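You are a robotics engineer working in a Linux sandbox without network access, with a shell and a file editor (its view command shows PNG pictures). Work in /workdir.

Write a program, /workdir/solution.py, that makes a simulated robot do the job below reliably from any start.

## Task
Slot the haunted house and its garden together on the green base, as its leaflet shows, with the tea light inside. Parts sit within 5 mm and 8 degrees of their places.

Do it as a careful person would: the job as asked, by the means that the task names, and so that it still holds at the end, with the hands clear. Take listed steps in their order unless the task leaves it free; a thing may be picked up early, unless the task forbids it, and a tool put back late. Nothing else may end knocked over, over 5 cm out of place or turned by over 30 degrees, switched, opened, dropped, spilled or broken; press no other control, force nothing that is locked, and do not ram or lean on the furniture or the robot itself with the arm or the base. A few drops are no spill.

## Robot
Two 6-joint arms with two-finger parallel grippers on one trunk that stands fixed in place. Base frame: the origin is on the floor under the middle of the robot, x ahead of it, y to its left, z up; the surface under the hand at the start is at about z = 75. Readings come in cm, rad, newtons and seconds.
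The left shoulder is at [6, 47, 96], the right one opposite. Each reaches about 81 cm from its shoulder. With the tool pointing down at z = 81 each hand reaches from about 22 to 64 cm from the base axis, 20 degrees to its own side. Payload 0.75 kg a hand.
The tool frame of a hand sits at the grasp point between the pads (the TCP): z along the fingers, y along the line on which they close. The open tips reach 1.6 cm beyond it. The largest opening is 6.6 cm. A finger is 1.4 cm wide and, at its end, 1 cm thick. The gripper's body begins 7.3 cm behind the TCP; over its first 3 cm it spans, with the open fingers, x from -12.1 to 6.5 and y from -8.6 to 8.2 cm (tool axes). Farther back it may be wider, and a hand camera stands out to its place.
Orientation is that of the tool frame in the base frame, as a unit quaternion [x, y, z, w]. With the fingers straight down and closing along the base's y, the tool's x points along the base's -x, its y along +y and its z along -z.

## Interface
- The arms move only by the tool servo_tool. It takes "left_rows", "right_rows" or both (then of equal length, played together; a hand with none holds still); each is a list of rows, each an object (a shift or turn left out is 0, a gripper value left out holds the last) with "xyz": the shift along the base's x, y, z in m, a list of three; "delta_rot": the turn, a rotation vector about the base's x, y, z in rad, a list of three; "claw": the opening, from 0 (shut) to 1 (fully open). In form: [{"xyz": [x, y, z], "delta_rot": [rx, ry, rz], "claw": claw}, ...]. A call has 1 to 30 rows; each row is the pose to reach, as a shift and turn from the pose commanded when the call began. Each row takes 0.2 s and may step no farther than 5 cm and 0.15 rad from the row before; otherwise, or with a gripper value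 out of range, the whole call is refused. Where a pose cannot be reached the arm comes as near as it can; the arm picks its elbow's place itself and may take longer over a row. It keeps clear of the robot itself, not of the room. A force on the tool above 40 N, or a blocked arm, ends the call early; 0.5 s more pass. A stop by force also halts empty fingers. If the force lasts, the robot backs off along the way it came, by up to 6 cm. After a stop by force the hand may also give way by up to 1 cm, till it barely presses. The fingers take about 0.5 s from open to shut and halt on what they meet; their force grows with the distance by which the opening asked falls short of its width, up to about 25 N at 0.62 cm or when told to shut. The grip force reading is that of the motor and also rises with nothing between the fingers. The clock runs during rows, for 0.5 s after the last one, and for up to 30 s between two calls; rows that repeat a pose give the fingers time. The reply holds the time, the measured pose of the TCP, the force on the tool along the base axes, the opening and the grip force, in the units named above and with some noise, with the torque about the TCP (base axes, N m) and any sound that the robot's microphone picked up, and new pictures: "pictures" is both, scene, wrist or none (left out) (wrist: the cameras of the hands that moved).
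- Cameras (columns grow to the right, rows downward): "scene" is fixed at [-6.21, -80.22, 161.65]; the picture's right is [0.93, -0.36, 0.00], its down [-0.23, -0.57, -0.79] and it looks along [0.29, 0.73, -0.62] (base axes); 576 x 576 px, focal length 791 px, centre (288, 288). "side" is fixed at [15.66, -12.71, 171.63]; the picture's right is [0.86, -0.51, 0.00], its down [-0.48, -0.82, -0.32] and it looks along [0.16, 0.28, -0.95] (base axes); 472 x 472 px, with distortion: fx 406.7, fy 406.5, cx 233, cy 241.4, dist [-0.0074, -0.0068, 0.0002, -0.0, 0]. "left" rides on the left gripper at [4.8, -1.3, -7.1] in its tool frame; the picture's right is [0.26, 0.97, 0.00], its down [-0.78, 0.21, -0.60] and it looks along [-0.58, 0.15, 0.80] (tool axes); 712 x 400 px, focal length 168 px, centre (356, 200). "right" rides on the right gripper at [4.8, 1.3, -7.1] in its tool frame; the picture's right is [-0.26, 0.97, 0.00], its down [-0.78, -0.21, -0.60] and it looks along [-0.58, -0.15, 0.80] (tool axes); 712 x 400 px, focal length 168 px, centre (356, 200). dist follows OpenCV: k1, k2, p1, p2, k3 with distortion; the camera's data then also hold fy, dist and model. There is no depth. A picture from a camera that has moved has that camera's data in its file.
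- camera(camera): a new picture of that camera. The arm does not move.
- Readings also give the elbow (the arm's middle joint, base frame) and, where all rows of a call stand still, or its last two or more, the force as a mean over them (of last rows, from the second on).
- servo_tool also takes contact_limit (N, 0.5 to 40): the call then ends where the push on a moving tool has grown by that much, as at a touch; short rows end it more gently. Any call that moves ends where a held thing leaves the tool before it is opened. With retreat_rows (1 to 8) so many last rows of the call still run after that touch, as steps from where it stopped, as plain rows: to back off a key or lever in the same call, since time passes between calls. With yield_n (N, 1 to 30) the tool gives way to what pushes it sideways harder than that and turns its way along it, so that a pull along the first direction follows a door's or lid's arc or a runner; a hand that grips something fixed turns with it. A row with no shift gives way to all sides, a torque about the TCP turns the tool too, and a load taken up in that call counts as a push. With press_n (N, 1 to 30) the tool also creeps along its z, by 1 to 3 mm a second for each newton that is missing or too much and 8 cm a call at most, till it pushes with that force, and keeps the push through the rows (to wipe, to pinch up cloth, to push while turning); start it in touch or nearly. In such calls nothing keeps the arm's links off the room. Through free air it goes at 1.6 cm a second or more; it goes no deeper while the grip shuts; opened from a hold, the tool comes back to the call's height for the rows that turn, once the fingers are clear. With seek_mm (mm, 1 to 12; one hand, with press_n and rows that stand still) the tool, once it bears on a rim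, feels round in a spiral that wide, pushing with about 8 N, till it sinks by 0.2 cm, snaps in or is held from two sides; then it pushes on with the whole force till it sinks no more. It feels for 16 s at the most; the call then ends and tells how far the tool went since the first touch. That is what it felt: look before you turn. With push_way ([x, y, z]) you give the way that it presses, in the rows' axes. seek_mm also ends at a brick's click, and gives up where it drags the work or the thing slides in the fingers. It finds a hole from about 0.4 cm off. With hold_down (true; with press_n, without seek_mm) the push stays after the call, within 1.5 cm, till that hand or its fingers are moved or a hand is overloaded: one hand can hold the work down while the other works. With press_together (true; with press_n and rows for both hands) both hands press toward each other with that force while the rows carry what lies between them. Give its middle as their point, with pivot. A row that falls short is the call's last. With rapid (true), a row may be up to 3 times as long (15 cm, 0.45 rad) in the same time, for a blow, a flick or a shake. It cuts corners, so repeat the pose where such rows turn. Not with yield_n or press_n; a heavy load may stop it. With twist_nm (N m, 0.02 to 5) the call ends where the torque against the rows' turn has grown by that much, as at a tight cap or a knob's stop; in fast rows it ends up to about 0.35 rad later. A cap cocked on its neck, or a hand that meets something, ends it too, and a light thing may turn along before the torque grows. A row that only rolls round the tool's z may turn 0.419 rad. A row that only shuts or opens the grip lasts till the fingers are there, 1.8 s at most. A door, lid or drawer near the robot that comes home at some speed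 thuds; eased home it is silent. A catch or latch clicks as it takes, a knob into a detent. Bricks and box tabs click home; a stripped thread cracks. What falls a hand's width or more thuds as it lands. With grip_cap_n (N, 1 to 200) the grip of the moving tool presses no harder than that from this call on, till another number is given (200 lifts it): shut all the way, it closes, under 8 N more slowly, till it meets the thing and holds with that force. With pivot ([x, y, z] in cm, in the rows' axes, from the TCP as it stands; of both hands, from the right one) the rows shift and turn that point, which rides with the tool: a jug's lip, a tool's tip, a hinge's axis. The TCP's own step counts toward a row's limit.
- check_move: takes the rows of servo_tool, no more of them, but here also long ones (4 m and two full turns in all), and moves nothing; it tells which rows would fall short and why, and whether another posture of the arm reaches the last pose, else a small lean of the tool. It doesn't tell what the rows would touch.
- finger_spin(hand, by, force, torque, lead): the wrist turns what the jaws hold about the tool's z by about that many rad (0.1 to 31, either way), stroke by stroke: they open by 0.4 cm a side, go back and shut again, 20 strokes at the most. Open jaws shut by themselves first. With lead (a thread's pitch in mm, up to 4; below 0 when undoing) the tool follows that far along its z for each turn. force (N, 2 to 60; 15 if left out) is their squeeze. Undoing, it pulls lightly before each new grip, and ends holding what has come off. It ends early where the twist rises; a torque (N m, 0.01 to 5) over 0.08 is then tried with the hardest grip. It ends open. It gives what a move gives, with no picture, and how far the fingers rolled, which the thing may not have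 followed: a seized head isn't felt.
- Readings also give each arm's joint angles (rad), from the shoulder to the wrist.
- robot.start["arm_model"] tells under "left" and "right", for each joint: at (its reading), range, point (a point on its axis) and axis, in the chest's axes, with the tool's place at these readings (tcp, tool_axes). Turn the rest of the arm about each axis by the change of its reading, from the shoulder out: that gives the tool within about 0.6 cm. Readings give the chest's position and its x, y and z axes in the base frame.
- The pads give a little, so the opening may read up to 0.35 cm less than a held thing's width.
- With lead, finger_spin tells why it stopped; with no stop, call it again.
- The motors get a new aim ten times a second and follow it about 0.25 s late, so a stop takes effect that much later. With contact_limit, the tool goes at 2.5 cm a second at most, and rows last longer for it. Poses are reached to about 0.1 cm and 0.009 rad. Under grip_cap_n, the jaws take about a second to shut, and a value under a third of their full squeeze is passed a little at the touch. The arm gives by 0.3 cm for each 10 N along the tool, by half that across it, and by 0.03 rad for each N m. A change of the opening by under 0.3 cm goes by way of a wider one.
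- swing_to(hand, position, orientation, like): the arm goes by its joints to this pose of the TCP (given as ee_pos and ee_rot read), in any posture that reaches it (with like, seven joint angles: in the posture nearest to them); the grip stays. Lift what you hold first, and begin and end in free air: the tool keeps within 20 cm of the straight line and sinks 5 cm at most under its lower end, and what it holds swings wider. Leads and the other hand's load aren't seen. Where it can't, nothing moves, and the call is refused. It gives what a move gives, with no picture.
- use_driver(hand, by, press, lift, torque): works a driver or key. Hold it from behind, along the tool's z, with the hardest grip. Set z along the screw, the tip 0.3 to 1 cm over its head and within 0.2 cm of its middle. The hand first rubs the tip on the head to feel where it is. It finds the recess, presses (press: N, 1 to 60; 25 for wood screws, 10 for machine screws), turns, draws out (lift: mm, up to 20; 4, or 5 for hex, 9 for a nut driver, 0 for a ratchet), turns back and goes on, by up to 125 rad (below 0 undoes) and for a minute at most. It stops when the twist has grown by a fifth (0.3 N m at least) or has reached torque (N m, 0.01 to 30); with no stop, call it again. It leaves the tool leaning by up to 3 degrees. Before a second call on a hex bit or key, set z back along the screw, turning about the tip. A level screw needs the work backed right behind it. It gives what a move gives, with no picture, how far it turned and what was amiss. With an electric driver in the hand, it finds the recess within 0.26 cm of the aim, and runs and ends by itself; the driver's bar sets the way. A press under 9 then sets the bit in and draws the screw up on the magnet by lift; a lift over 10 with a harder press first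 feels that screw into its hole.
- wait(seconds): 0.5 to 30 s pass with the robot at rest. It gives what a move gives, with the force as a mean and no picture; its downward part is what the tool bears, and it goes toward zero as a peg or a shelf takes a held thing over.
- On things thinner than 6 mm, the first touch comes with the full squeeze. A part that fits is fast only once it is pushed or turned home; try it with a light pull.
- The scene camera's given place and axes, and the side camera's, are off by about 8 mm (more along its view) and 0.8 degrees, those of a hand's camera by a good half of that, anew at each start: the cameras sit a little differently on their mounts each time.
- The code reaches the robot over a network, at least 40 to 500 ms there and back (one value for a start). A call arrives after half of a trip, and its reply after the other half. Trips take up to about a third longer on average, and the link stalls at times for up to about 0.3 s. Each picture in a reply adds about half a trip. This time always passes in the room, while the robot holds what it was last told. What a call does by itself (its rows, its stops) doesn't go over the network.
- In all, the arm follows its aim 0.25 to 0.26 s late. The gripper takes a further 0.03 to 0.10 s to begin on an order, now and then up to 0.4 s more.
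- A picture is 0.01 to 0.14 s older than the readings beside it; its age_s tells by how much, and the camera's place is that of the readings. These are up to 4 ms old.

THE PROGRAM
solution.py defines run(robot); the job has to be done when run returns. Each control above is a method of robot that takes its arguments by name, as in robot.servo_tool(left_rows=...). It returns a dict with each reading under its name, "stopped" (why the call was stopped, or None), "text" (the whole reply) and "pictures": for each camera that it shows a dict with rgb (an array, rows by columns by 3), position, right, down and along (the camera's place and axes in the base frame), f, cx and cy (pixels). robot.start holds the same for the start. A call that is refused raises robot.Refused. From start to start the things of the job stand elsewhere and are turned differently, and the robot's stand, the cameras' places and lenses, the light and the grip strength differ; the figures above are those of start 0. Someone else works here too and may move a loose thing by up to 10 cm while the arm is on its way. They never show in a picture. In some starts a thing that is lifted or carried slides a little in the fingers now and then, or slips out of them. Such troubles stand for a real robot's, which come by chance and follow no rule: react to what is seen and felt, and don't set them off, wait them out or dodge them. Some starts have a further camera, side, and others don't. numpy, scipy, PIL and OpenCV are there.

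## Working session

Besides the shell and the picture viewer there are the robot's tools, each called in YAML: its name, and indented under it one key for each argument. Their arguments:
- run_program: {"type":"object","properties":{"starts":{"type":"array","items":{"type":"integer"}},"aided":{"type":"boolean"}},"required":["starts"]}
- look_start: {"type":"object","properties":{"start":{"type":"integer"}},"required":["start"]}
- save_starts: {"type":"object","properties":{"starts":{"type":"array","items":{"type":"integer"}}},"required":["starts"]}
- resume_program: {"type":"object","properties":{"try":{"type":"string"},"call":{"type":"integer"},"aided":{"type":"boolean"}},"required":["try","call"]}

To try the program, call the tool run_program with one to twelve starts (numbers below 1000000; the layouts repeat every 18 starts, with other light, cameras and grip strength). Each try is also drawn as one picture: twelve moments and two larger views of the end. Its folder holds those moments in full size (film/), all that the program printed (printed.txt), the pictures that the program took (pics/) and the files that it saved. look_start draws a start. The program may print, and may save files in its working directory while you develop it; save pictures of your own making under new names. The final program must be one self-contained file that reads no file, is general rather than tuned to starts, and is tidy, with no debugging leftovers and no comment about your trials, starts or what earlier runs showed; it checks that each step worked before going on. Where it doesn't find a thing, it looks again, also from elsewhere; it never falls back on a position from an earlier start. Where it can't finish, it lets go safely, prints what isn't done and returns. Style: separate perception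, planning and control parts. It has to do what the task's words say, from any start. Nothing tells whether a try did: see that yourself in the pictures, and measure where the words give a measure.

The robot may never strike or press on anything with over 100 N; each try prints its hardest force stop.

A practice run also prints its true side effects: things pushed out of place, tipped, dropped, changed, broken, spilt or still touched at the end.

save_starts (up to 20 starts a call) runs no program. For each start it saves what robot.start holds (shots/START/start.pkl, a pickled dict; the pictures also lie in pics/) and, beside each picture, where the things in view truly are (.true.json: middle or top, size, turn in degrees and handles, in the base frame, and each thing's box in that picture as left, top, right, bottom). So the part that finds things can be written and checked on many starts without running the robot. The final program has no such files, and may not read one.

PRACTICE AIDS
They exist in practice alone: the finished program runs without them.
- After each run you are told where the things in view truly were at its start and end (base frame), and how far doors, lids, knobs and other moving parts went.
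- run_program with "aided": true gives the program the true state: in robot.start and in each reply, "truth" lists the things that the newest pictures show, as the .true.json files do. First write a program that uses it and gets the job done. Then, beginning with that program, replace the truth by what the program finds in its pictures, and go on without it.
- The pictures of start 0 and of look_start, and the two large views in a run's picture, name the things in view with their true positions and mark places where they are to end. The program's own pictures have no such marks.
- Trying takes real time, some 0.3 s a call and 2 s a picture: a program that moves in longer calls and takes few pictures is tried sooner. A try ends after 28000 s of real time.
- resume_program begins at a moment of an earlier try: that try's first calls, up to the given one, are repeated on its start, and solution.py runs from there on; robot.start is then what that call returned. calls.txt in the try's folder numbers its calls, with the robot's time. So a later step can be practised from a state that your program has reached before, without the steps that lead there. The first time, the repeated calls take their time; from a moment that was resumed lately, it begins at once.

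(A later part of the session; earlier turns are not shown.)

```bash
cd /workdir; cat dev/src/m2*.py
```

```text
# ==================================================================================================
# Perception
# ==================================================================================================

JOINT_OFFSET = np.radians([0.6, 0.6, 0.6, 1.6, 1.6, 4.5])
JOINT_DRIFT = 0.0015
MOUNT_ERROR = spread(0.3, 0.4)
ON_TABLE = spread((0.5, 0.5, 0.02), (0.05, 0.05, 3))
IN_SLOT = spread((0.02, 0.05, 0.04), (0.5, 1.2, 0.5))
SEATED = spread(0.06, 0.8)
NEAR = 0.4


def eye(side):
    return side + " eye"


def tone(rgb, black=12):
    """Log brightness and two log colour ratios; differences near the black level count little."""
    logs = np.log(np.maximum(rgb, 0) + black)
    return np.stack([logs.mean(-1), logs[..., 0] - logs[..., 1], logs[..., 2] - logs[..., 1]], -1)


def shaded(materials, rise):
    """The colours of materials on faces whose normals have this upward part."""
    return COLOURS[materials] * (0.62 + 0.38 * np.maximum(rise, -0.2))[..., None]


def lens_of(picture):
    return (float(picture["f"]), np.array([picture["cx"], picture["cy"]]) - 0.5,
            np.array(picture["rgb"].shape[1::-1]))


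def blur_of(rgb):
    """The width in pixels of a sharp edge in this picture, as the search for edges will see it."""
    fine, coarse = (np.hypot(*np.gradient(cv2.GaussianBlur(rgb.mean(2), (0, 0), width))) for width in (0.6, 2))
    ridges = (coarse > np.percentile(coarse, 97)) & (fine >= 0.9 * cv2.dilate(fine, np.ones((3, 3))))
    ratio = np.percentile(fine[ridges] / coarse[ridges], 30)
    return float(np.clip(np.sqrt((4 - 0.6 ** 2) / max(ratio ** 2 - 1, 1)), 0.7, 1.4))


class View:
    """The picture of one hand's camera, or a planned one, with the readings that belong to it."""

    def __init__(self, world, side, picture=None):
        self.side, self.joints, self.gaps = side, dict(world.joints), dict(world.gaps)
        self.focal, self.middle, self.size = world.lens[side]
        self.rgb = None if picture is None else world.balanced(side, picture["rgb"].astype(np.float32))
        self.blur = 1.0 if picture is None else blur_of(self.rgb)

    def project(self, points):
        return points[..., :2] / np.maximum(points[..., 2:], NEAR) * self.focal + self.middle

    def holds(self, pixels, margin=0):
        return ((pixels >= margin) & (pixels <= self.size - 1 - margin)).all(-1)

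    def sample(self, pixels):
        pixels = pixels.astype(np.float32)
        return cv2.remap(self.rgb, pixels[..., 0], pixels[..., 1], cv2.INTER_LINEAR,
                         borderMode=cv2.BORDER_REPLICATE)


class World:
    """A Kalman filter over the poses of all things, the arms' joint errors and the camera mounts.

    Each thing has a pose in its parent: the table (None), another thing or a hand.
    """

    def __init__(self, start):
        chest = np.round(start["chest position"])
        self.chains = {side: Chain(start["arm_model"][side], chest) for side in SIDES}
        self.lens = {side: lens_of(start["pictures"][side]) for side in SIDES}
        self.joints, self.gaps, self.seen_at = {}, {}, {}
        self.parent, self.local, self.gain = {}, {}, {}
        self.offset = {side: np.zeros(6) for side in SIDES}
        self.drift = {side: np.zeros(6) for side in SIDES}
        names = [*SIDES, *(side + " drift" for side in SIDES), *map(eye, SIDES), *SHAPES]
        self.index = {name: slice(6 * k, 6 * k + 6) for k, name in enumerate(names)}
        self.cov = np.zeros((6 * len(names), 6 * len(names)))
        for side in SIDES:
            self.loosen(side, JOINT_OFFSET)
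            self.loosen(side + " drift", np.full(6, JOINT_DRIFT))
            self.put(eye(side), side, CAMERA_MOUNT[side], MOUNT_ERROR)
        self.read(start)

    def copy(self):
        twin = copy.copy(self)
        for name in ("parent", "local", "index", "offset", "drift", "cov", "joints", "gaps"):
            setattr(twin, name, getattr(self, name).copy())
        return twin

    def adopt(self, twin):
        self.__dict__.update(twin.__dict__)

    def read(self, reply):
        for side in SIDES:
            self.joints[side] = np.array(reply[side + "_joint angles"])[Chain.JOINTS]
            self.gaps[side] = reply[side + "_finger_gap"]

    def balanced(self, side, rgb):
        """A picture with its camera's exposure and cast taken out, as judged by the base's green."""
        pixels = rgb[::3, ::3].reshape(-1, 3)
        red, green, blue = pixels.T
        lawn = pixels[(green > 70) & (green > 1.06 * red) & (green > 1.45 * blue) & (green < 2.4 * blue)]
        if len(lawn) > 400:
            gain = COLOURS[GREEN] / np.median(lawn, axis=0)
            self.gain[side] = 0.6 * self.gain.get(side, gain) + 0.4 * gain
        return rgb * self.gain.get(side, np.float32(1))

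    def things(self):
        return [name for name in SHAPES if name in self.local]

    def held(self, side):
        return next((name for name in self.things() if self.parent[name] == side), None)

    def supposing(self, side, joints):
        """A copy of the world in which an arm has truly got to these joints."""
        twin = self.copy()
        twin.joints[side] = joints - self.error(side)
        return twin

    def put(self, name, parent, local, doubt, about=np.eye(4)):
        """Sets a pose afresh, with deviations along the axes of the frame `about` in the thing."""
        self.parent[name], self.local[name] = parent, local
        self.cov[self.index[name], :] = self.cov[:, self.index[name]] = 0
        self.loosen(name, doubt, about)

    def loosen(self, name, doubt, about=np.eye(4)):
        carry = adjoint(about)
        self.cov[self.index[name], self.index[name]] += carry @ np.diag(doubt ** 2) @ carry.T

    def attach(self, name, parent):
        """Gives a thing another parent and leaves it where it is."""
        rows, span = self.relative_rows(name, parent), self.index[name]
        self.parent[name], self.local[name] = parent, self.within(name, parent)
        self.cov[span, :] = rows @ self.cov
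        self.cov[:, span] = self.cov @ rows.T

    def swap(self, first, second):
        """Exchanges the names of two things that are alike."""
        for table in (self.parent, self.local, self.index):
            table[first], table[second] = table[second], table[first]

    def centre(self, name):
        return apply(self.frame(name), SHAPES[name].centre)

    def forget(self, name):
        self.local.pop(name, None)
        self.parent.pop(name, None)

    def age(self):
        """Lets the part of the joint errors that depends on posture fade with the arms' travel."""
        for side in SIDES:
            travel = np.abs(self.joints[side] - self.seen_at.get(side, self.joints[side]))
            keep = np.exp(-travel.max() / 0.4) * np.where(travel > 0, 0.93, 0.99)
            rows = self.index[side + " drift"]
            self.drift[side] = self.drift[side] * keep
            self.cov[rows, :] *= keep[:, None]
            self.cov[:, rows] *= keep
            self.loosen(side + " drift", JOINT_DRIFT * np.sqrt(1 - keep ** 2))
            self.seen_at[side] = self.joints[side]

    def error(self, side):
        """What has to be added to an arm's joint readings."""
        return self.offset[side] + self.drift[side]

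    def true_joints(self, side, view=None):
        return (view or self).joints[side] + self.error(side)

    def frame(self, name, view=None):
        """The pose in the base frame, now or at the time of a view."""
        if name is None:
            return np.eye(4)
        if name in SIDES:
            return self.chains[name].forward(self.true_joints(name, view))
        return self.frame(self.parent[name], view) @ self.local[name]

    def within(self, name, other, view=None):
        return inverse(self.frame(other, view)) @ self.frame(name, view)

    def _twist_rows(self, name, view):
        rows = np.zeros((6, len(self.cov)))
        while name is not None and name not in SIDES:
            rows[:, self.index[name]] = adjoint(self.frame(name, view))
            name = self.parent[name]
        if name is not None:
            twists = self.chains[name].twists(self.true_joints(name, view))
            rows[:, self.index[name]] = rows[:, self.index[name + " drift"]] = twists
        return rows

    def relative_rows(self, name, other, view=None):
        """How the state moves a thing, in its own frame, as seen from another."""
        rows = self._twist_rows(name, view) - self._twist_rows(other, view)
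        return adjoint(inverse(self.frame(name, view))) @ rows

    def nudge(self, change):
        for side in SIDES:
            self.offset[side] = self.offset[side] + change[self.index[side]]
            self.drift[side] = self.drift[side] + change[self.index[side + " drift"]]
        for name in self.local:
            self.local[name] = self.local[name] @ from_twist(change[self.index[name]])

    def absorb(self, rows, twist, information):
        """Takes in a fitted relative twist, which already honours the prior, and its information."""
        gain = self.cov @ rows.T
        prior = rows @ gain + 1e-12 * np.eye(6)
        self.nudge(gain @ np.linalg.solve(prior, twist))
        self.cov = self.cov - gain @ np.linalg.solve(np.eye(6) + information @ prior, information) @ gain.T
        self.cov = (self.cov + self.cov.T) / 2

    def solids(self, name, view=None):
        """The solids of a thing or of a hand's fingers, with their poses in its frame."""
        if name in SIDES:
            return finger_solids((view or self).gaps[name])
        return [(solid, np.eye(4)) for solid in SHAPES[name].solids]

    def scene(self, view):
        """All that the camera of a view may see, as (name, solid, pose in the base frame)."""
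        items = [(None, STAND, np.eye(4))]
        for name in [*self.things(), *SIDES]:
            frame = self.frame(name, view)
            items += [(name, solid, frame @ local) for solid, local in self.solids(name, view)]
        for side in SIDES:
            if side != view.side:
                frame = self.frame(side, view)
                items += [(side, solid, frame) for solid in (*PALM, CAMERA_HOUSING[side])]
                items.append((side, FOREARM, self.chains[side].forearm(self.true_joints(side, view))))
        return items


def clipped(loop):
    """The part of a polygon, in a camera's frame, that lies in front of the camera."""
    kept = []
    for start, end in zip(np.roll(loop, 1, 0), loop):
        if (start[2] > NEAR) != (end[2] > NEAR):
            kept.append(start + (end - start) * (NEAR - start[2]) / (end[2] - start[2]))
        if end[2] > NEAR:
            kept.append(end)
    return np.array(kept)


def render(view, camera, items, pixels, fineness=3):
    """For each pixel: the index of the item that shows there (or -1), its material, rise and depth."""
    item_at, material = np.full(len(pixels), -1), np.full(len(pixels), OPEN)
    rise, depth = np.ones(len(pixels)), np.full(len(pixels), np.inf)
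    rays = np.c_[(pixels - view.middle) / view.focal, np.ones(len(pixels))]
    to_camera = inverse(camera)
    for index, (_, solid, frame) in enumerate(items):
        relative = to_camera @ frame
        corners = apply(relative, solid.corners)
        if corners[:, 2].max() <= NEAR:
            continue
        whole, flat = corners[:, 2].min() > NEAR, view.project(corners)
        chosen = np.arange(len(pixels))
        if whole:
            (left, top), (right, bottom) = flat.min(0), flat.max(0)
            chosen = np.flatnonzero((pixels[:, 0] >= left) & (pixels[:, 0] <= right) &
                                    (pixels[:, 1] >= top) & (pixels[:, 1] <= bottom))
        if not len(chosen):
            continue
        origin = pixels[chosen].min(0) - 1
        cells = np.round((pixels[chosen] - origin) * fineness).astype(int)
        canvas = np.zeros(cells.max(0)[::-1] + 2, np.uint8)
        lens = inverse(relative)[:3, 3]
        height = solid.normal @ lens - solid.offset
        order = np.lexsort((-np.linalg.norm(solid.centre - lens, axis=1) * (solid.layer == SIDE_LAYER),
                            solid.layer))
        for face in order[height[order] > 0]:
            span = slice(solid.first[face], solid.first[face + 1])
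            loop = flat[span] if whole else clipped(corners[span])
            if len(loop):
                loop = loop if whole else view.project(loop)
                cv2.fillPoly(canvas, [np.round((loop - origin) * fineness * 8).astype(np.int32)],
                             int(face) + 1, shift=3)
        faces = canvas[cells[:, 1], cells[:, 0]].astype(int) - 1
        chosen, faces = chosen[faces >= 0], faces[faces >= 0]
        slope = -((solid.normal @ relative[:3, :3].T)[faces] * rays[chosen]).sum(1)
        distance = np.clip(height[faces] / np.maximum(slope, 1e-6), corners[:, 2].min(), corners[:, 2].max())
        nearer = distance < depth[chosen]
        chosen, faces = chosen[nearer], faces[nearer]
        depth[chosen], item_at[chosen], material[chosen] = distance[nearer], index, solid.material[faces]
        rise[chosen] = (solid.normal @ frame[2, :3])[faces]
    return item_at, material, rise, depth


@dataclass
class Edges:
    """Points on the visible edges of one thing, and the colours expected on their two sides."""

    pixel: np.ndarray
    normal: np.ndarray
    rows: np.ndarray
    weight: np.ndarray
    colour: np.ndarray
    known: np.ndarray


PROBES = np.array([-3.4, -2.6, -1.85, -1.1, -0.4, 0.4, 1.1, 1.85, 2.6, 3.4])
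BORDERS = (PROBES[1:] + PROBES[:-1]) / 2
INSIDE = len(PROBES) // 2 - 1


def blurred_edges(colour, blur):
    """From the colours at the probes: where an edge shows through the blur, its contrast, and the
    shares that the probes have in the colours to its two sides."""
    offsets, steps = np.linspace(-1, 1, 21), np.diff(colour, axis=1)
    slope = np.exp(-0.5 * ((offsets[:, None] - BORDERS) / blur) ** 2) @ steps
    peak = np.linalg.norm(slope, axis=2).argmax(1)
    steepest = slope[np.arange(len(peak)), peak]
    contrast = np.linalg.norm(steepest, axis=1)
    contrast *= (abs(offsets[peak]) < 0.95) & ((steepest * steps[:, INSIDE]).sum(1) > 0.45 * contrast ** 2)
    flanks = offsets[peak, None, None] + [[-1.5], [1.5]]
    return offsets[peak], contrast, np.diff(ndtr((np.r_[-99, BORDERS, 99] - flanks) / blur))


def visible_edges(world, view, name):
    """Where the model expects clear edges of a thing; `rows` tells how its twist shifts each."""
    items, camera = world.scene(view), world.frame(eye(view.side), view)
    to_camera, pieces = inverse(camera), []
    for index, (owner, solid, frame) in enumerate(items):
        if owner == name and solid.material[0] != HIDDEN:
            relative = to_camera @ frame
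            facing = solid.normal @ inverse(relative)[:3, 3] > solid.offset
            chosen = facing[solid.edge_face] & (solid.material[solid.edge_face] != OPEN)
            pieces.append(np.c_[apply(relative, solid.edge_point[chosen]),
                                solid.edge_step[chosen] @ relative[:3, :3].T,
< truncated lines 329-367 >
...ost = (((misfit / TONE_ERROR) ** 2).sum(3) * edges.known[:, None]).sum(2) / 2
    step_cost = (((misfit[:, :, 0] - misfit[:, :, 1]) / TONE_ERROR) ** 2).sum(2)
    cost += np.where(edges.known.all(1)[:, None], step_cost / 2, cost + 0.5)
    brightness = (profile[:, 4:-4].mean(2) + 40) / 140
    fit = np.exp(-cost / 2) * np.clip((at / brightness - 5) / 14, 0, 1) * ((at > before) & (at >= after))
    place = offsets[4:-4] + 0.25 * (before - after) / np.minimum(before - 2 * at + after, -1e-6)
    best = np.argsort(-fit, axis=1)[:, :most]
    return np.take_along_axis(place, best, 1), np.take_along_axis(fit, best, 1)


EDGE_NOISE = 0.55
CLUTTER = 0.06
CLEAR = 0.62
INDEPENDENT_EDGES = 45
MODEL_ERROR = np.diag(spread(0.012, 0.05) ** 2)


def fit_twist(edges, places, fits, prior, start, explore):
    """The twist that lays the edges on most of their candidates, by soft matching.

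    `places` count from the twist zero. With `explore`, it sets out from many draws of the prior.
    Returns the twist, its information, how well each edge is matched and the log likelihood.
    """
    rows, weight = edges.rows, edges.weight * min(1.0, INDEPENDENT_EDGES / edges.weight.sum())
    squares = (rows[:, :, None] * rows[:, None]).reshape(len(rows), 36)
    stiffness = np.linalg.inv(prior)
    twists, widths = start[None], [1.0, 0.7, EDGE_NOISE, EDGE_NOISE, EDGE_NOISE]
    if explore:
        draws = np.random.default_rng(0).standard_normal((explore, 6)) @ np.linalg.cholesky(prior).T
        twists, widths = np.r_[twists, draws], [3.0, 2.2, 1.5] + widths
    for width in widths:
        pull = fits * np.exp(-0.5 * ((places - (twists @ rows.T)[..., None]) / width) ** 2)
        total = pull.sum(2) + CLUTTER
        match = 1 - CLUTTER / total
        likelihood = np.log(total / CLUTTER) @ weight - 0.5 * ((twists @ stiffness) * twists).sum(1)
        if width < 2 and len(twists) > 12:
            best = np.argsort(-likelihood)[:max(12, len(twists) // 2)]
            twists, pull, total, match, likelihood = (
                array[best] for array in (twists, pull, total, match, likelihood))
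        information = ((match * weight) @ squares).reshape(-1, 6, 6) / width ** 2
        demand = ((pull * places).sum(2) / total * weight) @ rows / width ** 2
        twists = np.linalg.solve(information + stiffness, demand[..., None])[..., 0]
    best = likelihood.argmax()
    return twists[best], information[best], match[best], likelihood[best]


@dataclass
class Sighting:
    """How many edges of a thing a view should show, and which share of them it does."""

    amount: float = 0.0
    share: float = 0.0

    def __bool__(self):
        return bool(self.amount >= 6 and self.share >= 0.42 + 1.2 / self.amount)

    @property
    def clear(self):
        return bool(self) and self.share > CLEAR


def pooled(sightings):
    amount = sum(sighting.amount for sighting in sightings)
    return Sighting(amount, sum(sighting.amount * sighting.share for sighting in sightings) / (amount + 1e-9))


def track(world, view, name):
    """Fits a thing's edges to a view; where they fit, the world learns from it."""
    rows = world.relative_rows(name, eye(view.side), view)
    prior = rows @ world.cov @ rows.T + 1e-12 * np.eye(6)
    gain = world.cov @ rows.T @ np.linalg.inv(prior)
    twist, trial, sighting = np.zeros(6), world, Sighting()
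    for attempt in range(5):
        edges = visible_edges(trial, view, name)
        if edges.weight.sum() < 4:
            return Sighting(edges.weight.sum())
        doubt = np.percentile(np.sqrt(((edges.rows @ prior) * edges.rows).sum(1)), 80)
        reach = int(np.clip(2.5 * doubt / (1 + attempt) + 2, 3, 22))
        places, fits = edge_candidates(view, edges, reach)
        explore = int(min(25 * doubt, 120)) if doubt > 0.8 and attempt < 2 else 0
        fitted, information, match, _ = fit_twist(
            edges, places + (edges.rows @ twist)[:, None], fits, prior, twist, explore)
        shift, twist = np.abs(edges.rows @ (fitted - twist)).mean(), fitted
        sighting = Sighting(edges.weight.sum(), match @ edges.weight / edges.weight.sum())
        if shift < 0.45:
            break
        trial = world.copy()
        trial.nudge(gain @ twist)
    if sighting:
        world.absorb(rows, twist, information @ np.linalg.inv(np.eye(6) + MODEL_ERROR @ information))
    return sighting


def track_best(world, views, name, trials, enough):
    """Fits a thing in each (handicap, world) of `trials` till it fits well enough, and adopts the best."""
    results = []
    for handicap, trial in trials:
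        sightings = [track(trial, view, name) for view in views]
        results.append((any(sightings), pooled(sightings).share - handicap, trial, sightings))
        if any(sightings) and pooled(sightings).share > enough:
            break
    seen, _, trial, sightings = max(results, key=lambda result: result[:2])
    if seen:
        world.adopt(trial)
    return sightings


def track_base(world, views):
    """Fits the base, which is loose and may have been pushed a little."""
    pushed = world.copy()
    pushed.loosen("base", spread((0.5, 0.5, 0.01), (0.02, 0.02, 1.5)))
    return track_best(world, views, "base", ((0.0, world.copy()), (0.08, pushed)), 0.72)


def pinch_frame(world, name):
    """The tool's axes at the finger tips, in the frame of a held part."""
    return inverse(world.local[name]) @ pose(*TIP)


def measure_grip(world, views, name):
    """Finds how a part sits in the fingers, where it may have slid or turned. Returns whether it was seen."""
    pinch, trials = pinch_frame(world, name), []
    across = 2.0 if SHAPES[name].round else 0.3
    for turn, slack in ((0, 1), (0, 3), (-20, 3), (20, 3), (-40, 3), (40, 3)):
        trial = world.copy()
        trial.local[name] = pose(*TIP, pitch=turn) @ pose(*-TIP) @ world.local[name]
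        trial.loosen(name, slack * spread((0.2, 0.01, 0.2), (across, 3, across)), pinch)
        trials.append((0.04 * (slack - 1), trial))
    return any(track_best(world, views, name, trials, CLEAR))


BOARDS = ("base", "wall rack", "garden rack")
BENCH = np.array([(17.0, -40.0), (72.0, 52.0)])
COLOUR_SPREAD = np.array([0.34, 0.11, 0.12])


def ground(world, spots):
    """The height of the table, or of the board on it, at these places."""
    spots = np.c_[np.atleast_2d(spots)[:, :2], np.zeros(len(np.atleast_2d(spots)))]
    height = np.full(len(spots), TABLE_Z)
    for name in BOARDS:
        if name in world.local:
            local = apply(inverse(world.frame(name)), spots)[:, :2]
            height[(np.abs(local) < SHAPES[name].corners.max(0)[:2]).all(1)] = TABLE_Z + BOARD
    return height


class Evidence:
    """How much better than by chance, or by the known things, a material explains each pixel."""

    def __init__(self, world, view):
        self.view, self.maps = view, {}
        self.camera = world.frame(eye(view.side), view)
        self.tones = tone(cv2.GaussianBlur(view.rgb, (0, 0), 0.7))
        cells = np.clip((self.tones - [2.4, -1.6, -1.6]) / COLOUR_SPREAD, 0, 31.9).astype(int)
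        counts = np.bincount((cells @ [1024, 32, 1]).ravel(), minlength=32 ** 3).reshape(32, 32, 32)
        density = gaussian_filter(counts / counts.sum(), 0.8)[tuple(np.moveaxis(cells, -1, 0))]
        pixels = np.stack(np.meshgrid(*(np.arange(0, size, 2) + 0.5 for size in view.size)), -1)
        _, material, rise, depth = (
            found.reshape(pixels.shape[:2]).repeat(2, 0).repeat(2, 1)
            for found in render(view, self.camera, world.scene(view), pixels.reshape(-1, 2), 1))
        self.depth = cv2.erode(depth.astype(np.float32), np.ones((3, 3)))
        expected, explained = tone(shaded(material, rise)), 0
        for shift in ((0, 0), (3, 0), (-3, 0), (0, 3), (0, -3)):
            known = np.roll(material != OPEN, shift, (0, 1))
            explained = np.maximum(explained, known * self._density(np.roll(expected, shift, (0, 1))))
        self.chance = density + explained + 2e-4 + 0.01 * (material == PAPER)

    def _density(self, expected):
        return np.exp(-0.5 * (((self.tones - expected) / COLOUR_SPREAD) ** 2).sum(-1)) / 15.7

    def map(self, material, rise):
        if (material, rise) not in self.maps:
            density = self._density(tone(shaded(material, np.array(rise))))
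            self.maps[material, rise] = np.log(0.2 + np.minimum(0.8 * density / self.chance, 12))
        return self.maps[material, rise]

    def weigh(self, skin, rest, shifts, floor=-np.inf):
        """The evidence for a surface in this pose at each of these shifts, and its visible area."""
        points, normals = apply(rest, skin[:, :3]), skin[:, 3:6] @ rest[:3, :3].T
        result = np.zeros((2, len(shifts)))
        looks = np.where(normals[:, 2] > -0.8, 3 * skin[:, 6] + np.round(2 * np.maximum(normals[:, 2], 0)), -1)
        for look in np.unique(looks[looks >= 0]).astype(int):
            chosen = looks == look
            rays = (points[chosen] + (shifts - self.camera[:3, 3])[:, None]).astype(np.float32)
            seen = rays @ self.camera[:3, :3].astype(np.float32)
            pixels = self.view.project(seen)
            column, row = np.moveaxis(np.clip(pixels + 0.5, 0, self.view.size - 1).astype(int), -1, 0)
            weight = np.maximum(-(unit(rays) * normals[chosen]).sum(2), 0) * skin[chosen, 7]
            weight *= self.view.holds(pixels) & (seen[..., 2] > 2) & (seen[..., 2] < self.depth[row, column] + 0.8)
            evidence = np.maximum(self.map(look // 3, look % 3 / 2)[row, column], floor)
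            result += (weight * evidence).sum(1), weight.sum(1)
        return result


def contents(world, name):
    """The parts that stand in a board, or that come in it, with their places."""
    if name in world.local:
        return {part: world.local[part] for part in world.things() if world.parent[part] == name}
    return {plate: place for plate, (rack, place) in RACKED.items() if rack == name}


def full_skin(name, riders):
    """The surface of a thing together with that of its contents."""
    skins = [SHAPES[name].skin]
    for part, place in riders.items():
        skin = SHAPES[part].skin[::4]
        skins.append(np.c_[apply(place, skin[:, :3]), skin[:, 3:6] @ place[:3, :3].T, skin[:, 6], 12 * skin[:, 7]])
    return np.concatenate(skins)


def thinned(skin, count):
    return skin[np.random.default_rng(0).permutation(len(skin))[:count]]


def likely_poses(world, evidences, name, skin, bounds, most=5):
    """The poses on the bench, within these bounds, in which a thing best explains the colours."""
    shape, found = SHAPES[name], []
    pitch = np.clip(shape.radius / 12, 0.3, 1.0)
    spots = np.stack(np.meshgrid(*(np.arange(low, high, pitch) for low, high in bounds.T)), -1).reshape(-1, 2)
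    spots = np.c_[spots, np.full(len(spots), TABLE_Z) if name in BOARDS else ground(world, spots)]
    rough = sum(evidence.weigh(thinned(skin, 50), resting(shape, shape.rests[0], yaw), spots[::2], 0)[0]
                for evidence in evidences for yaw in ((0,) if shape.round else (0, 90)))
    near = np.zeros(len(spots), bool)
    for _ in range(4):
        distance = np.linalg.norm(spots - spots[::2][rough.argmax()], axis=1)
        near |= distance < 0.25 * shape.radius + 1.5 * pitch
        rough[distance[::2] < 0.5 * shape.radius + 1] = -1
    skin = thinned(skin, 220)
    for tip in shape.rests:
        for yaw in np.arange(0, 360 if tip or not shape.round else 1, 20 if shape.round else 8):
            rest = resting(shape, tip, yaw)
            total = sum(evidence.weigh(skin, rest, spots[near])[0] for evidence in evidences)
            found += [(total[k], moved(rest, spots[near][k])) for k in np.argsort(-total)[:8]]
    kept = []
    for total, frame in sorted(found, key=lambda entry: -entry[0]):
        if len(kept) < most and total > 0 and all(
                mismatch(shape, frame, other) > 0.4 * shape.radius for other in kept):
            kept.append(frame)
    return kept


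def mismatch(shape, first, second):
    """How far two poses of a shape are apart at most, apart from its symmetry."""
    points = shape.corners * [0, 0, 1] if shape.round else shape.corners
    return min(np.linalg.norm(apply(first @ pose(yaw=yaw), points) - apply(second, points), axis=1).max()
               for yaw in ((0,) if shape.kind == "fixture" else (0, 180)))


def lay(world, name, frame, shift=0.3, turn=5.0):
    """Enters a thing as lying at about this pose."""
    shape = SHAPES[name]
    centre = pose(*apply(frame, shape.centre))
    wobble = {"pumpkin": 4.0, "plate": 4.0}.get(shape.kind, 0.08)
    doubt = spread((shift, shift, 0.02 + 0.03 * wobble), (wobble, wobble, turn))
    world.put(name, None, frame, doubt, inverse(frame) @ centre)


def overlaps(world, name):
    """Whether a thing lies where another of its kind does."""
    return any(np.linalg.norm(world.centre(thing) - world.centre(name)) < 2
               for thing in world.things() if thing != name and SHAPES[thing] is SHAPES[name])


def find(world, views, name, around=None, guesses=(), least=0.45):
    """Searches views for a thing and enters it if it is there.

    It is sought lying on the bench, near `around` or anywhere, and at each (parent, pose) of `guesses`.
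    The `least` share of its edges has to show, and more where its colours speak less for it.
    """
    shape, riders, blank = SHAPES[name], contents(world, name), world.copy()
    for thing in (name, *riders):
        blank.forget(thing)
    bounds = BENCH if around is None else np.clip(around[:2] + [[-13], [13]], *BENCH)
    skin, evidences, best = full_skin(name, riders), [Evidence(blank, view) for view in views], (0.0, None)
    lying = [(None, frame) for frame in likely_poses(blank, evidences, name, skin, bounds)]
    for parent, local in [*guesses, *lying]:
        trial = blank.copy()
        if parent is None:
            lay(trial, name, local, np.clip(shape.radius / 16, 0.3, 1.0), 12 if shape.round else 4)
        else:
            trial.put(name, parent, local, spread(0.25, 3))
        for part, place in riders.items():
            trial.put(part, name, place, IN_SLOT)
        sightings = [track(trial, view, name) for view in views]
        amount = pooled(sightings).amount
        matched = sum(sighting.amount * sighting.share for sighting in sightings if sighting)
        for evidence in evidences:
            evidence.camera = trial.frame(eye(evidence.view.side), evidence.view)
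        total, area = sum(evidence.weigh(skin, trial.frame(name), np.zeros((1, 3)))[:, 0] for evidence in evidences)
        needed = max(least, 0.68 - 0.5 * total / (area + 1e-9))
        if matched > max(needed * amount, 4 * shape.radius) and not overlaps(trial, name):
            best = max(best, ((total + 0.4 * area) * (matched / amount) ** 2, trial), key=lambda entry: entry[0])
    if best[1] is not None:
        world.adopt(best[1])
    return best[1] is not None
```

```bash
cd /workdir; cat dev/devblock.py dev/hooks.py; for s in 27 31 32 35 37 42; do echo "=== $s"; grep -nE "^[a-z ]+: |sits -> False|TEXT|STOP|Not done" runs/014_start$s/printed.txt | cut -c1-170 | head -30; done
```

```text
# ---- development hooks ----
import os, pickle, time, json, traceback
np.set_printoptions(precision=2, suppress=True, linewidth=200)
_CFG = json.load(open('/workdir/dev/cfg.json'))
_S = dict(n=0, t=0, log=[], looks=[], truth=None, cpu=0)
def say(*a): print(f"[{_S['n']} {_S['t']:.0f}s]", *a, flush=True)
class _Robot:
    def __init__(s, robot): s.r = robot; s.start = robot.start; s.Refused = robot.Refused
    def __getattr__(s, name):
        def call(**k):
            rep = getattr(s.r, name)(**k); _S['n'] += 1; _S['t'] = rep.get('time_s', _S['t'])
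            if rep.get('truth'): _S['truth'] = rep['truth']
            _S['log'].append(dict(n=_S['n'], name=name, args=k, **{a: b for a, b in rep.items() if a != 'pictures'}))
            if rep.get('stopped'): say('   STOP', str(rep['stopped'])[:110])
            t = rep.get('text', '')
            for line in t.split('\n'):
                if 'sound' in line.lower() or 'short' in line.lower() or 'heard' in line.lower(): say('   TEXT', line[:200])
            return rep
        return call
def _snap(w):
    return {k: copy.copy(v) for k, v in w.__dict__.items() if k != 'chains'}
_track0 = track
def track(world, view, name):
    r = _track0(world, view, name)
    view.__dict__.setdefault('seen', {})[name] = (round(float(r.amount)), round(float(r.share), 2))
    return r
_best0 = track_best
def track_best(world, views, name, *a):
    r = _best0(world, views, name, *a)
    for v, s in zip(views, r): v.__dict__.setdefault('seen', {})[name] = (round(float(s.amount)), round(float(s.share), 2))
    return r
_pictures0 = Arms.pictures
def _pictures(self, sides):
    views = _pictures0(self, sides)
    _S['looks'].append(dict(n=_S['n'], before=_snap(self.world), views=[(v.side, cv2.imencode('.png', self.reply['pictures'][v.side]['rgb'])[1]) for v in views], truth=self.reply.get('truth')))
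    return views
Arms.pictures = _pictures
def _rel(T): return f"{T[:3,3]} {np.degrees(to_twist(T)[3:])}"
def _logged(f, held):
    def g(self, *a, **k):
        _S['depth'] = _S.get('depth', 0) + 1
        try: r = f(self, *a, **k)
        finally: _S['depth'] -= 1
        if _S['depth'] or not _S['looks']: return r
        w = self.world; L = _S['looks'][-1]; focus = a[0] if held else k.get('focus')
        L.update(after=_snap(w), focus=focus, seen=[dict(v.seen) for v in self.views])
        with open('looks.pkl', 'ab') as o: pickle.dump(L, o)
        _S['looks'].clear()
        msg = ' | '.join(f"{v.side[0]}: base {v.seen.get('base')}" + (f" F {v.seen.get(focus)}" if focus else '') for v in self.views)
        if focus and focus in w.local:
            msg += f"  in base {_rel(w.within(focus, 'base'))}"
            if w.parent[focus] in SIDES: msg += f" tip {pinch_frame(w, focus)[:3,3]} lean {angle_between(w.local[focus][:3,2], -UP):.0f} {r}"
        bad = [(v.side[0], n, s) for v in self.views for n, s in v.seen.items() if s[0] > 35 and s[1] < 0.35 and n != focus]
        say('   look', msg, bad or '')
        return r
    return g
Job.look = _logged(Job.look, False); Job.look_at_load = _logged(Job.look_at_load, True)
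_find0 = find
def find(world, views, name, *a, **k):
    t = time.process_time(); r = _find0(world, views, name, *a, **k)
    say('   find', name, len(views), r, f"{world.parent[name]} {_rel(world.frame(name))} tilt {angle_between(world.frame(name)[:3,2], UP):.0f}" if r else '', f"{time.process_time() - t:.1f}s")
    return r
def _wrap(cls, name, show=lambda *a, **k: '', after=None):
    f = getattr(cls, name, None)
    if f is None: return
    def g(self, *a, **k):
        if show: say(name, show(self, *a, **k))
        r = f(self, *a, **k)
        if after: say(' ', name, '->', after(self, r, *a, **k))
        return r
    setattr(cls, name, g)
exec(open('/workdir/dev/hooks.py').read())
def run(robot):
    R = _Robot(robot); job = Job(R); steps = list(STEPS); t0 = time.process_time()
    fit0 = job.fit
    def fit(name, *a, **k):
        if _CFG.get('only') and name not in _CFG['only']: return job.in_place(name)
        if _CFG.get('state') and job.in_place(name) and not k.get('unsure'): return True
        pickle.dump(dict(world=_snap(job.world), aim=job.arms.aim, play=job.arms.play, extra={k: v for k, v in job.__dict__.items() if k not in ('world', 'arms', 'views', 'sightings', 'fit', 'survey', 'pair_pumpkins')}), open(f"state_{_S['n']}.pkl", 'wb'))
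        say('=====', name, k or ''); return fit0(name, *a, **k)
    job.fit = fit
    if _CFG.get('state'):
        st = pickle.load(open(_CFG['state'], 'rb')); job.world.__dict__.update(st['world']); job.world.read(robot.start)
        job.arms.aim, job.arms.play = st['aim'], st['play']; job.__dict__.update(st['extra']); job.survey = job.pair_pumpkins = lambda: None; globals()['hemmed_in'] = lambda *a: False
        _S['n'] = int(_CFG['state'].split('_')[-1][:-4])
    try: job.run()
    except Exception: traceback.print_exc(file=__import__('sys').stdout)
    finally:
        pickle.dump(_S['log'], open('log.pkl', 'wb')); say('cpu', time.process_time() - t0)
        pickle.dump(_snap(job.world), open('end.pkl', 'wb'))
_wrap(Job, 'take', lambda s, n, t: f"{n} {t.side} lean {angle_between((t.source @ t.grip)[:3,2], -UP):.0f} pinch {apply(t.grip, TIP)} at {t.source[:3,3]} tilt {angle_between(t.source[:3,2], UP):.0f} -> {t.place.parent} {t.place.final}")
_wrap(Job, 'put', lambda s, n, side, p: f"{n} {side} {p.parent} {p.final} {p.local[:3,3]}")
_wrap(Job, 'sits', None, lambda s, r, n, side, p: f"{r} h {s.height(n, p):.2f} {np.array(deviation(n, s.world.frame(n), p.frame(s.world)))}")
_wrap(Job, 'search', lambda s, *a: a)
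_wrap(Job, 'survey', lambda s: '', lambda s, r: '\n'.join(f"{n} {_rel(s.world.frame(n))}" for n in s.world.things() if n not in RACKED) + f"\n{ {k: np.degrees(v) for k, v in s.world.offset.items()} }")
_wrap(Job, 'park', lambda s, a: a)
_wrap(Arms, 'grip', None, lambda s, r, side, gap: f"{gap:.2f} gap {s.world.gaps[side]} force {s.reply[side + '_gripper_force']}")
_settle0 = Arms.settle
def _settle(s, side, tool, about, *a, **k):
    n = _S['n']; r = _settle0(s, side, tool, about, *a, **k); m = s.miss(side, tool, about)
    say(f"    settle {_S['n'] - n} calls -> {r:.1f} {m[:3]} {np.degrees(m[3:])}"); return r
Arms.settle = _settle
_line0 = Arms.line
def _line(s, side, tool, *b, **k):
    a = s.world.frame(side); r = _line0(s, side, tool, *b, **k)
    if k or not r: say(f"    line {r} asked {tool[:3,3] - a[:3,3]} got {s.world.frame(side)[:3,3] - a[:3,3]} force {s.reply[side + '_wrist_force']} gap {s.world.gaps[side]}")
    return r
Arms.line = _line
_wrap(Job, 'review', lambda s, n: '', lambda s, r, n: r)
_dip0 = Arms.dip
def _dip(s, side, depth, **k):
    a = s.world.frame(side); r = _dip0(s, side, depth, **k)
    say(f"    dip {r} asked {depth:.2f} got {s.world.frame(side)[:3,3] - a[:3,3]} force {s.reply[side + '_wrist_force']}")
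    return r
Arms.dip = _dip
=== 27
97:[101 193s]   sits -> False h 1.02 [1.09 0.85]
195:[224 385s]    STOP stopped in row 1 (right hand): the force on the tool changed by as much as was asked; the commanded pose now l
200:[227 389s]   sits -> False h 1.04 [1.08 1.61]
267:tall tree: it is not in the fingers
270:[317 542s]    STOP stopped in row 1 (right hand): the held thing left the tool; the commanded pose is now the measured one
271:[317 542s]    TEXT heard: thud, thud, thud
272:tall tree: the arm could not make way
283:tall tree: no grip was found for it
338:tall tree: it was not found
353:[421 772s]    STOP stopped in row 3 (left hand): the force on the tool changed by as much as was asked; the commanded pose now li
356:[422 773s]   sits -> False h 1.05 [1.09 1.23]
433:[535 958s]    STOP stopped in row 1 (left hand): the force on the tool changed by as much as was asked; the commanded pose now li
435:[536 960s]    STOP stopped in row 3 (left hand): the force on the tool changed by as much as was asked; the commanded pose now li
438:[537 961s]   sits -> False h 0.88 [0.98 2.04]
472:[580 1042s]   sits -> False h 0.82 [0.9  2.13]
544:[671 1201s]    STOP stopped in row 3 (left hand): the force on the tool changed by as much as was asked; the commanded pose now li
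560:Not done: tall tree
=== 31
209:[234 457s]   sits -> False h 0.60 [0.61 0.28]
259:[295 571s]    STOP stopped in row 3 (left hand): the force on the tool changed by as much as was asked; the commanded pose now li
329:[373 747s]    STOP stopped in row 3 (left hand): the force on the tool changed by as much as was asked; the commanded pose now li
353:[404 803s]   sits -> False h 0.76 [0.77 1.93]
400:first pumpkin: it is not where it was
414:first pumpkin: it is not where it was
429:first pumpkin: it is not where it was
445:first pumpkin: it is not where it was
525:[588 1252s]   sits -> False h 0.80 [ 1.31 25.45]
527:[592 1260s]    TEXT left hand out of reach, approached as far as the arm can: row 4 (row 4: the arm would meet the robot's body; short by 0.5 cm and 0.105 rad)
528:[593 1261s]    TEXT left hand out of reach, approached as far as the arm can: row 1 (row 1: the arm would meet the robot's body; short by 0.3 cm and 0.052 rad)
530:[594 1262s]    TEXT left hand out of reach, approached as far as the arm can: row 1 (row 1: the arm would meet the robot's body; short by 0.3 cm and 0.052 rad)
531:[595 1264s]    TEXT left hand out of reach, approached as far as the arm can: row 1 (row 1: the arm would meet the robot's body; short by 0.2 cm and 0.052 rad)
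532:[596 1264s]    TEXT left hand out of reach, approached as far as the arm can: row 1 (row 1: the arm would meet the robot's body; short by 0.3 cm and 0.052 rad)
533:[597 1266s]    TEXT left hand out of reach, approached as far as the arm can: row 1 (row 1: the arm would meet the robot's body; short by 0.2 cm and 0.052 rad)
534:[598 1266s]    TEXT left hand out of reach, approached as far as the arm can: row 1 (row 1: the arm would meet the robot's body; short by 0.3 cm and 0.052 rad)
537:[600 1269s]    TEXT left hand out of reach, approached as far as the arm can: row 1 (row 1: the arm would meet the robot's body; short by 0.2 cm and 0.052 rad)
538:[601 1270s]    TEXT left hand out of reach, approached as far as the arm can: row 1 (row 1: the arm would meet the robot's body; short by 0.3 cm and 0.052 rad)
540:[602 1272s]    TEXT left hand out of reach, approached as far as the arm can: row 1 (row 1: the arm would meet the robot's body; short by 0.3 cm and 0.052 rad)
541:[603 1272s]    TEXT left hand out of reach, approached as far as the arm can: row 1 (row 1: the arm would meet the robot's body; short by 0.2 cm and 0.052 rad)
542:[604 1274s]    TEXT left hand out of reach, approached as far as the arm can: row 1 (row 1: the arm would meet the robot's body; short by 0.2 cm and 0.052 rad)
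543:[605 1275s]    TEXT left hand out of reach, approached as far as the arm can: row 1 (row 1: the arm would meet the robot's body; short by 0.2 cm and 0.052 rad)
544:[606 1276s]    TEXT left hand out of reach, approached as far as the arm can: row 2 (row 2: the arm would meet the robot's body; short by 0.4 cm and 0.07 rad)
547:[608 1280s]    TEXT left hand out of reach, approached as far as the arm can: row 1 (row 1: the arm would meet the robot's body; short by 0.2 cm and 0.052 rad)
548:[609 1281s]    TEXT left hand out of reach, approached as far as the arm can: row 1 (row 1: the arm would meet the robot's body; short by 0.3 cm and 0.052 rad)
550:[610 1282s]    TEXT left hand out of reach, approached as far as the arm can: row 1 (row 1: the arm would meet the robot's body; short by 0.3 cm and 0.052 rad)
551:[611 1283s]    TEXT left hand out of reach, approached as far as the arm can: row 1 (row 1: the arm would meet the robot's body; short by 0.3 cm and 0.052 rad)
552:[612 1284s]    TEXT left hand out of reach, approached as far as the arm can: row 1 (row 1: the arm would meet the robot's body; short by 0.3 cm and 0.052 rad)
553:[613 1285s]    TEXT left hand out of reach, approached as far as the arm can: row 1 (row 1: the arm would meet the robot's body; short by 0.2 cm and 0.052 rad)
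554:[614 1286s]    TEXT left hand out of reach, approached as far as the arm can: row 1 (row 1: the arm would meet the robot's body; short by 0.3 cm and 0.052 rad)
=== 32
39:[29 76s]    STOP stopped in row 1 (right hand): the force on the tool passed its limit at 40 N (the readings are from after the
55:tea light: it did not stay where it was put
67:tea light: no grip was found for it
72:tea light: no grip was found for it
83:tea light: the fingers did not get round it
94:tea light: the fingers did not get round it
368:[470 775s]   sits -> False h 2.93 [3.03 7.93]
420:[543 898s]    STOP stopped in row 3 (left hand): the force on the tool changed by as much as was asked; the commanded pose now li
439:[567 937s]    STOP stopped in row 1 (right hand): the force on the tool changed by as much as was asked; the commanded pose now l
444:[570 940s]   sits -> False h 1.06 [1.1  0.48]
526:[682 1118s]   sits -> False h 0.56 [0.67 0.55]
613:forked tree: it does not show in its place
619:forked tree: no grip was found for it
624:forked tree: no grip was found for it
629:forked tree: no grip was found for it
634:forked tree: no grip was found for it
639:forked tree: no grip was found for it
644:forked tree: no grip was found for it
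649:forked tree: no grip was found for it
654:forked tree: no grip was found for it
657:Not done: forked tree
=== 35
165:[192 318s]    STOP stopped in row 1 (right hand): the force on the tool changed by as much as was asked; the commanded pose now l
280:[339 578s]   sits -> False h 1.28 [1.32 7.83]
293:[353 597s]   sits -> False h 1.34 [ 1.45 10.73]
307:[370 618s]   sits -> False h 0.22 [0.79 5.13]
326:tall tree: it is not where it was
341:tall tree: no grip was found for it
352:tall tree: no grip was found for it
357:tall tree: no grip was found for it
362:tall tree: no grip was found for it
367:tall tree: no grip was found for it
386:[454 788s]   sits -> False h 0.33 [0.33 0.36]
394:[465 801s]   sits -> False h -0.34 [0.66 3.54]
426:[508 874s]   sits -> False h 0.95 [0.97 1.51]
449:[543 916s]    STOP stopped in row 1 (right hand): the force on the tool changed by as much as was asked; the commanded pose now l
576:[710 1207s]    STOP stopped in row 3 (left hand): the force on the tool changed by as much as was asked; the commanded pose now li
588:forked tree: it does not show in its place
594:forked tree: no grip was found for it
599:forked tree: no grip was found for it
604:forked tree: no grip was found for it
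609:forked tree: no grip was found for it
614:forked tree: no grip was found for it
619:forked tree: no grip was found for it
624:forked tree: no grip was found for it
629:forked tree: no grip was found for it
630:gravestone: it does not show in its place
639:gravestone: no grip was found for it
644:gravestone: no grip was found for it
649:gravestone: no grip was found for it
654:gravestone: no grip was found for it
659:gravestone: no grip was found for it
=== 37
111:[126 227s]    STOP stopped in row 1 (left hand): the force on the tool changed by as much as was asked; the commanded pose now li
133:[156 274s]    STOP stopped in row 1 (left hand): the force on the tool changed by as much as was asked; the commanded pose now li
140:[161 282s]   sits -> False h 2.50 [2.48 6.29]
147:[179 302s]    STOP stopped in row 1 (left hand): the force on the tool changed by as much as was asked; the commanded pose now li
376:[489 774s]   sits -> False h 2.94 [3.05 7.6 ]
389:[506 794s]   sits -> False h 0.36 [0.45 3.86]
402:[521 814s]   sits -> False h 0.41 [0.5  4.75]
415:[538 836s]   sits -> False h 0.43 [0.67 7.44]
416:tall tree: it does not go in
455:tall tree: no grip was found for it
460:tall tree: no grip was found for it
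465:tall tree: no grip was found for it
470:tall tree: no grip was found for it
525:[675 1082s]    STOP stopped in row 1 (right hand): the force on the tool changed by as much as was asked; the commanded pose now l
600:[770 1271s]    STOP stopped in row 1 (left hand): the force on the tool changed by as much as was asked; the commanded pose now li
606:[774 1274s]   sits -> False h 1.27 [ 1.4 17.6]
641:[820 1367s]    TEXT left hand out of reach, approached as far as the arm can: row 7 (row 7: the arm would meet the other arm; short by 0.1 cm and 0.07 rad)
643:[821 1368s]    TEXT left hand out of reach, approached as far as the arm can: row 1 (row 1: the arm would meet the other arm; short by 0.6 cm and 0.087 rad)
644:[822 1369s]    TEXT left hand out of reach, approached as far as the arm can: row 1 (row 1: the arm would meet the other arm; short by 0.6 cm and 0.07 rad)
645:[823 1370s]    TEXT left hand out of reach, approached as far as the arm can: row 1 (row 1: the arm would meet the other arm; short by 0.5 cm and 0.07 rad)
646:[824 1370s]    TEXT left hand out of reach, approached as far as the arm can: row 1 (row 1: the arm would meet the other arm; short by 0.5 cm and 0.07 rad)
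647:[825 1371s]    TEXT left hand out of reach, approached as far as the arm can: row 1 (row 1: the arm would meet the other arm; short by 0.5 cm and 0.07 rad)
650:first pumpkin: it is not seen in the fingers
654:first pumpkin: the arm could not make way
671:[845 1402s]    TEXT right hand out of reach, approached as far as the arm can: row 6 (row 6: the arm would meet the other arm; short by 1.8 cm and 0.0 rad)
672:first pumpkin: the arm could not make way
686:first pumpkin: it lies otherwise than it did
795:[1013 1724s]    STOP stopped in row 1 (left hand): the force on the tool changed by as much as was asked; the commanded pose now li
797:[1014 1726s]    STOP stopped in row 3 (left hand): the force on the tool changed by as much as was asked; the commanded pose now li
800:[1015 1726s]   sits -> False h 1.30 [1.3  5.32]
=== 42
80:[80 170s]   sits -> False h 1.01 [1.06 0.68]
204:[234 460s]    STOP stopped in row 3 (left hand): the force on the tool changed by as much as was asked; the commanded pose now li
248:[295 571s]    STOP stopped in row 1 (left hand): the force on the tool changed by as much as was asked; the commanded pose now li
275:[327 628s]   sits -> False h 0.73 [0.74 1.39]
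303:[364 682s]   sits -> False h 1.06 [1.07 0.31]
386:second pumpkin: no grip was found for it
396:second pumpkin: no grip was found for it
406:second pumpkin: no grip was found for it
416:second pumpkin: no grip was found for it
426:second pumpkin: no grip was found for it
436:second pumpkin: no grip was found for it
446:second pumpkin: no grip was found for it
456:second pumpkin: no grip was found for it
473:[535 1083s]    STOP stopped in row 1 (right hand): the force on the tool changed by as much as was asked; the commanded pose now l
477:[537 1086s]   sits -> False h 1.20 [1.21 5.77]
486:[550 1101s]   sits -> False h 1.30 [1.31 1.62]
496:[567 1120s]    TEXT right hand out of reach, approached as far as the arm can: row 2 (row 2: the arm would meet the robot's body; short by 0.6 cm and 0.0 rad)
499:[568 1121s]   sits -> False h 0.96 [ 0.79 24.95]
502:[574 1131s]    TEXT right hand out of reach, approached as far as the arm can: row 1 (row 1: the arm would meet the robot's body; short by 0.5 cm and 0.017 rad)
503:[575 1132s]    TEXT right hand out of reach, approached as far as the arm can: row 1 (row 1: the arm would meet the robot's body; short by 0.6 cm and 0.017 rad)
504:[576 1133s]    TEXT right hand out of reach, approached as far as the arm can: row 1 (row 1: the arm would meet the robot's body; short by 0.6 cm and 0.017 rad)
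505:[577 1134s]    TEXT right hand out of reach, approached as far as the arm can: row 1 (row 1: the arm would meet the robot's body; short by 0.5 cm and 0.017 rad)
506:[578 1134s]    TEXT right hand out of reach, approached as far as the arm can: row 1 (row 1: the arm would meet the robot's body; short by 0.5 cm and 0.017 rad)
509:[580 1137s]    TEXT right hand out of reach, approached as far as the arm can: row 1 (row 1: the arm would meet the robot's body; short by 0.5 cm and 0.035 rad)
510:[581 1138s]    TEXT right hand out of reach, approached as far as the arm can: row 1 (row 1: the arm would meet the robot's body; short by 0.5 cm and 0.035 rad)
511:[582 1138s]    TEXT right hand out of reach, approached as far as the arm can: row 1 (row 1: the arm would meet the robot's body; short by 0.5 cm and 0.035 rad)
512:[583 1140s]    TEXT right hand out of reach, approached as far as the arm can: row 1 (row 1: the arm would meet the robot's body; short by 0.5 cm and 0.035 rad)
513:[584 1140s]    TEXT right hand out of reach, approached as far as the arm can: row 1 (row 1: the arm would meet the robot's body; short by 0.5 cm and 0.035 rad)
516:[586 1143s]    TEXT right hand out of reach, approached as far as the arm can: row 2 (row 2: the arm would meet the robot's body; short by 0.1 cm and 0.07 rad)
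517:[587 1144s]    TEXT right hand out of reach, approached as far as the arm can: row 2 (row 2: the arm would meet the robot's body; short by 0.2 cm and 0.087 rad)
```

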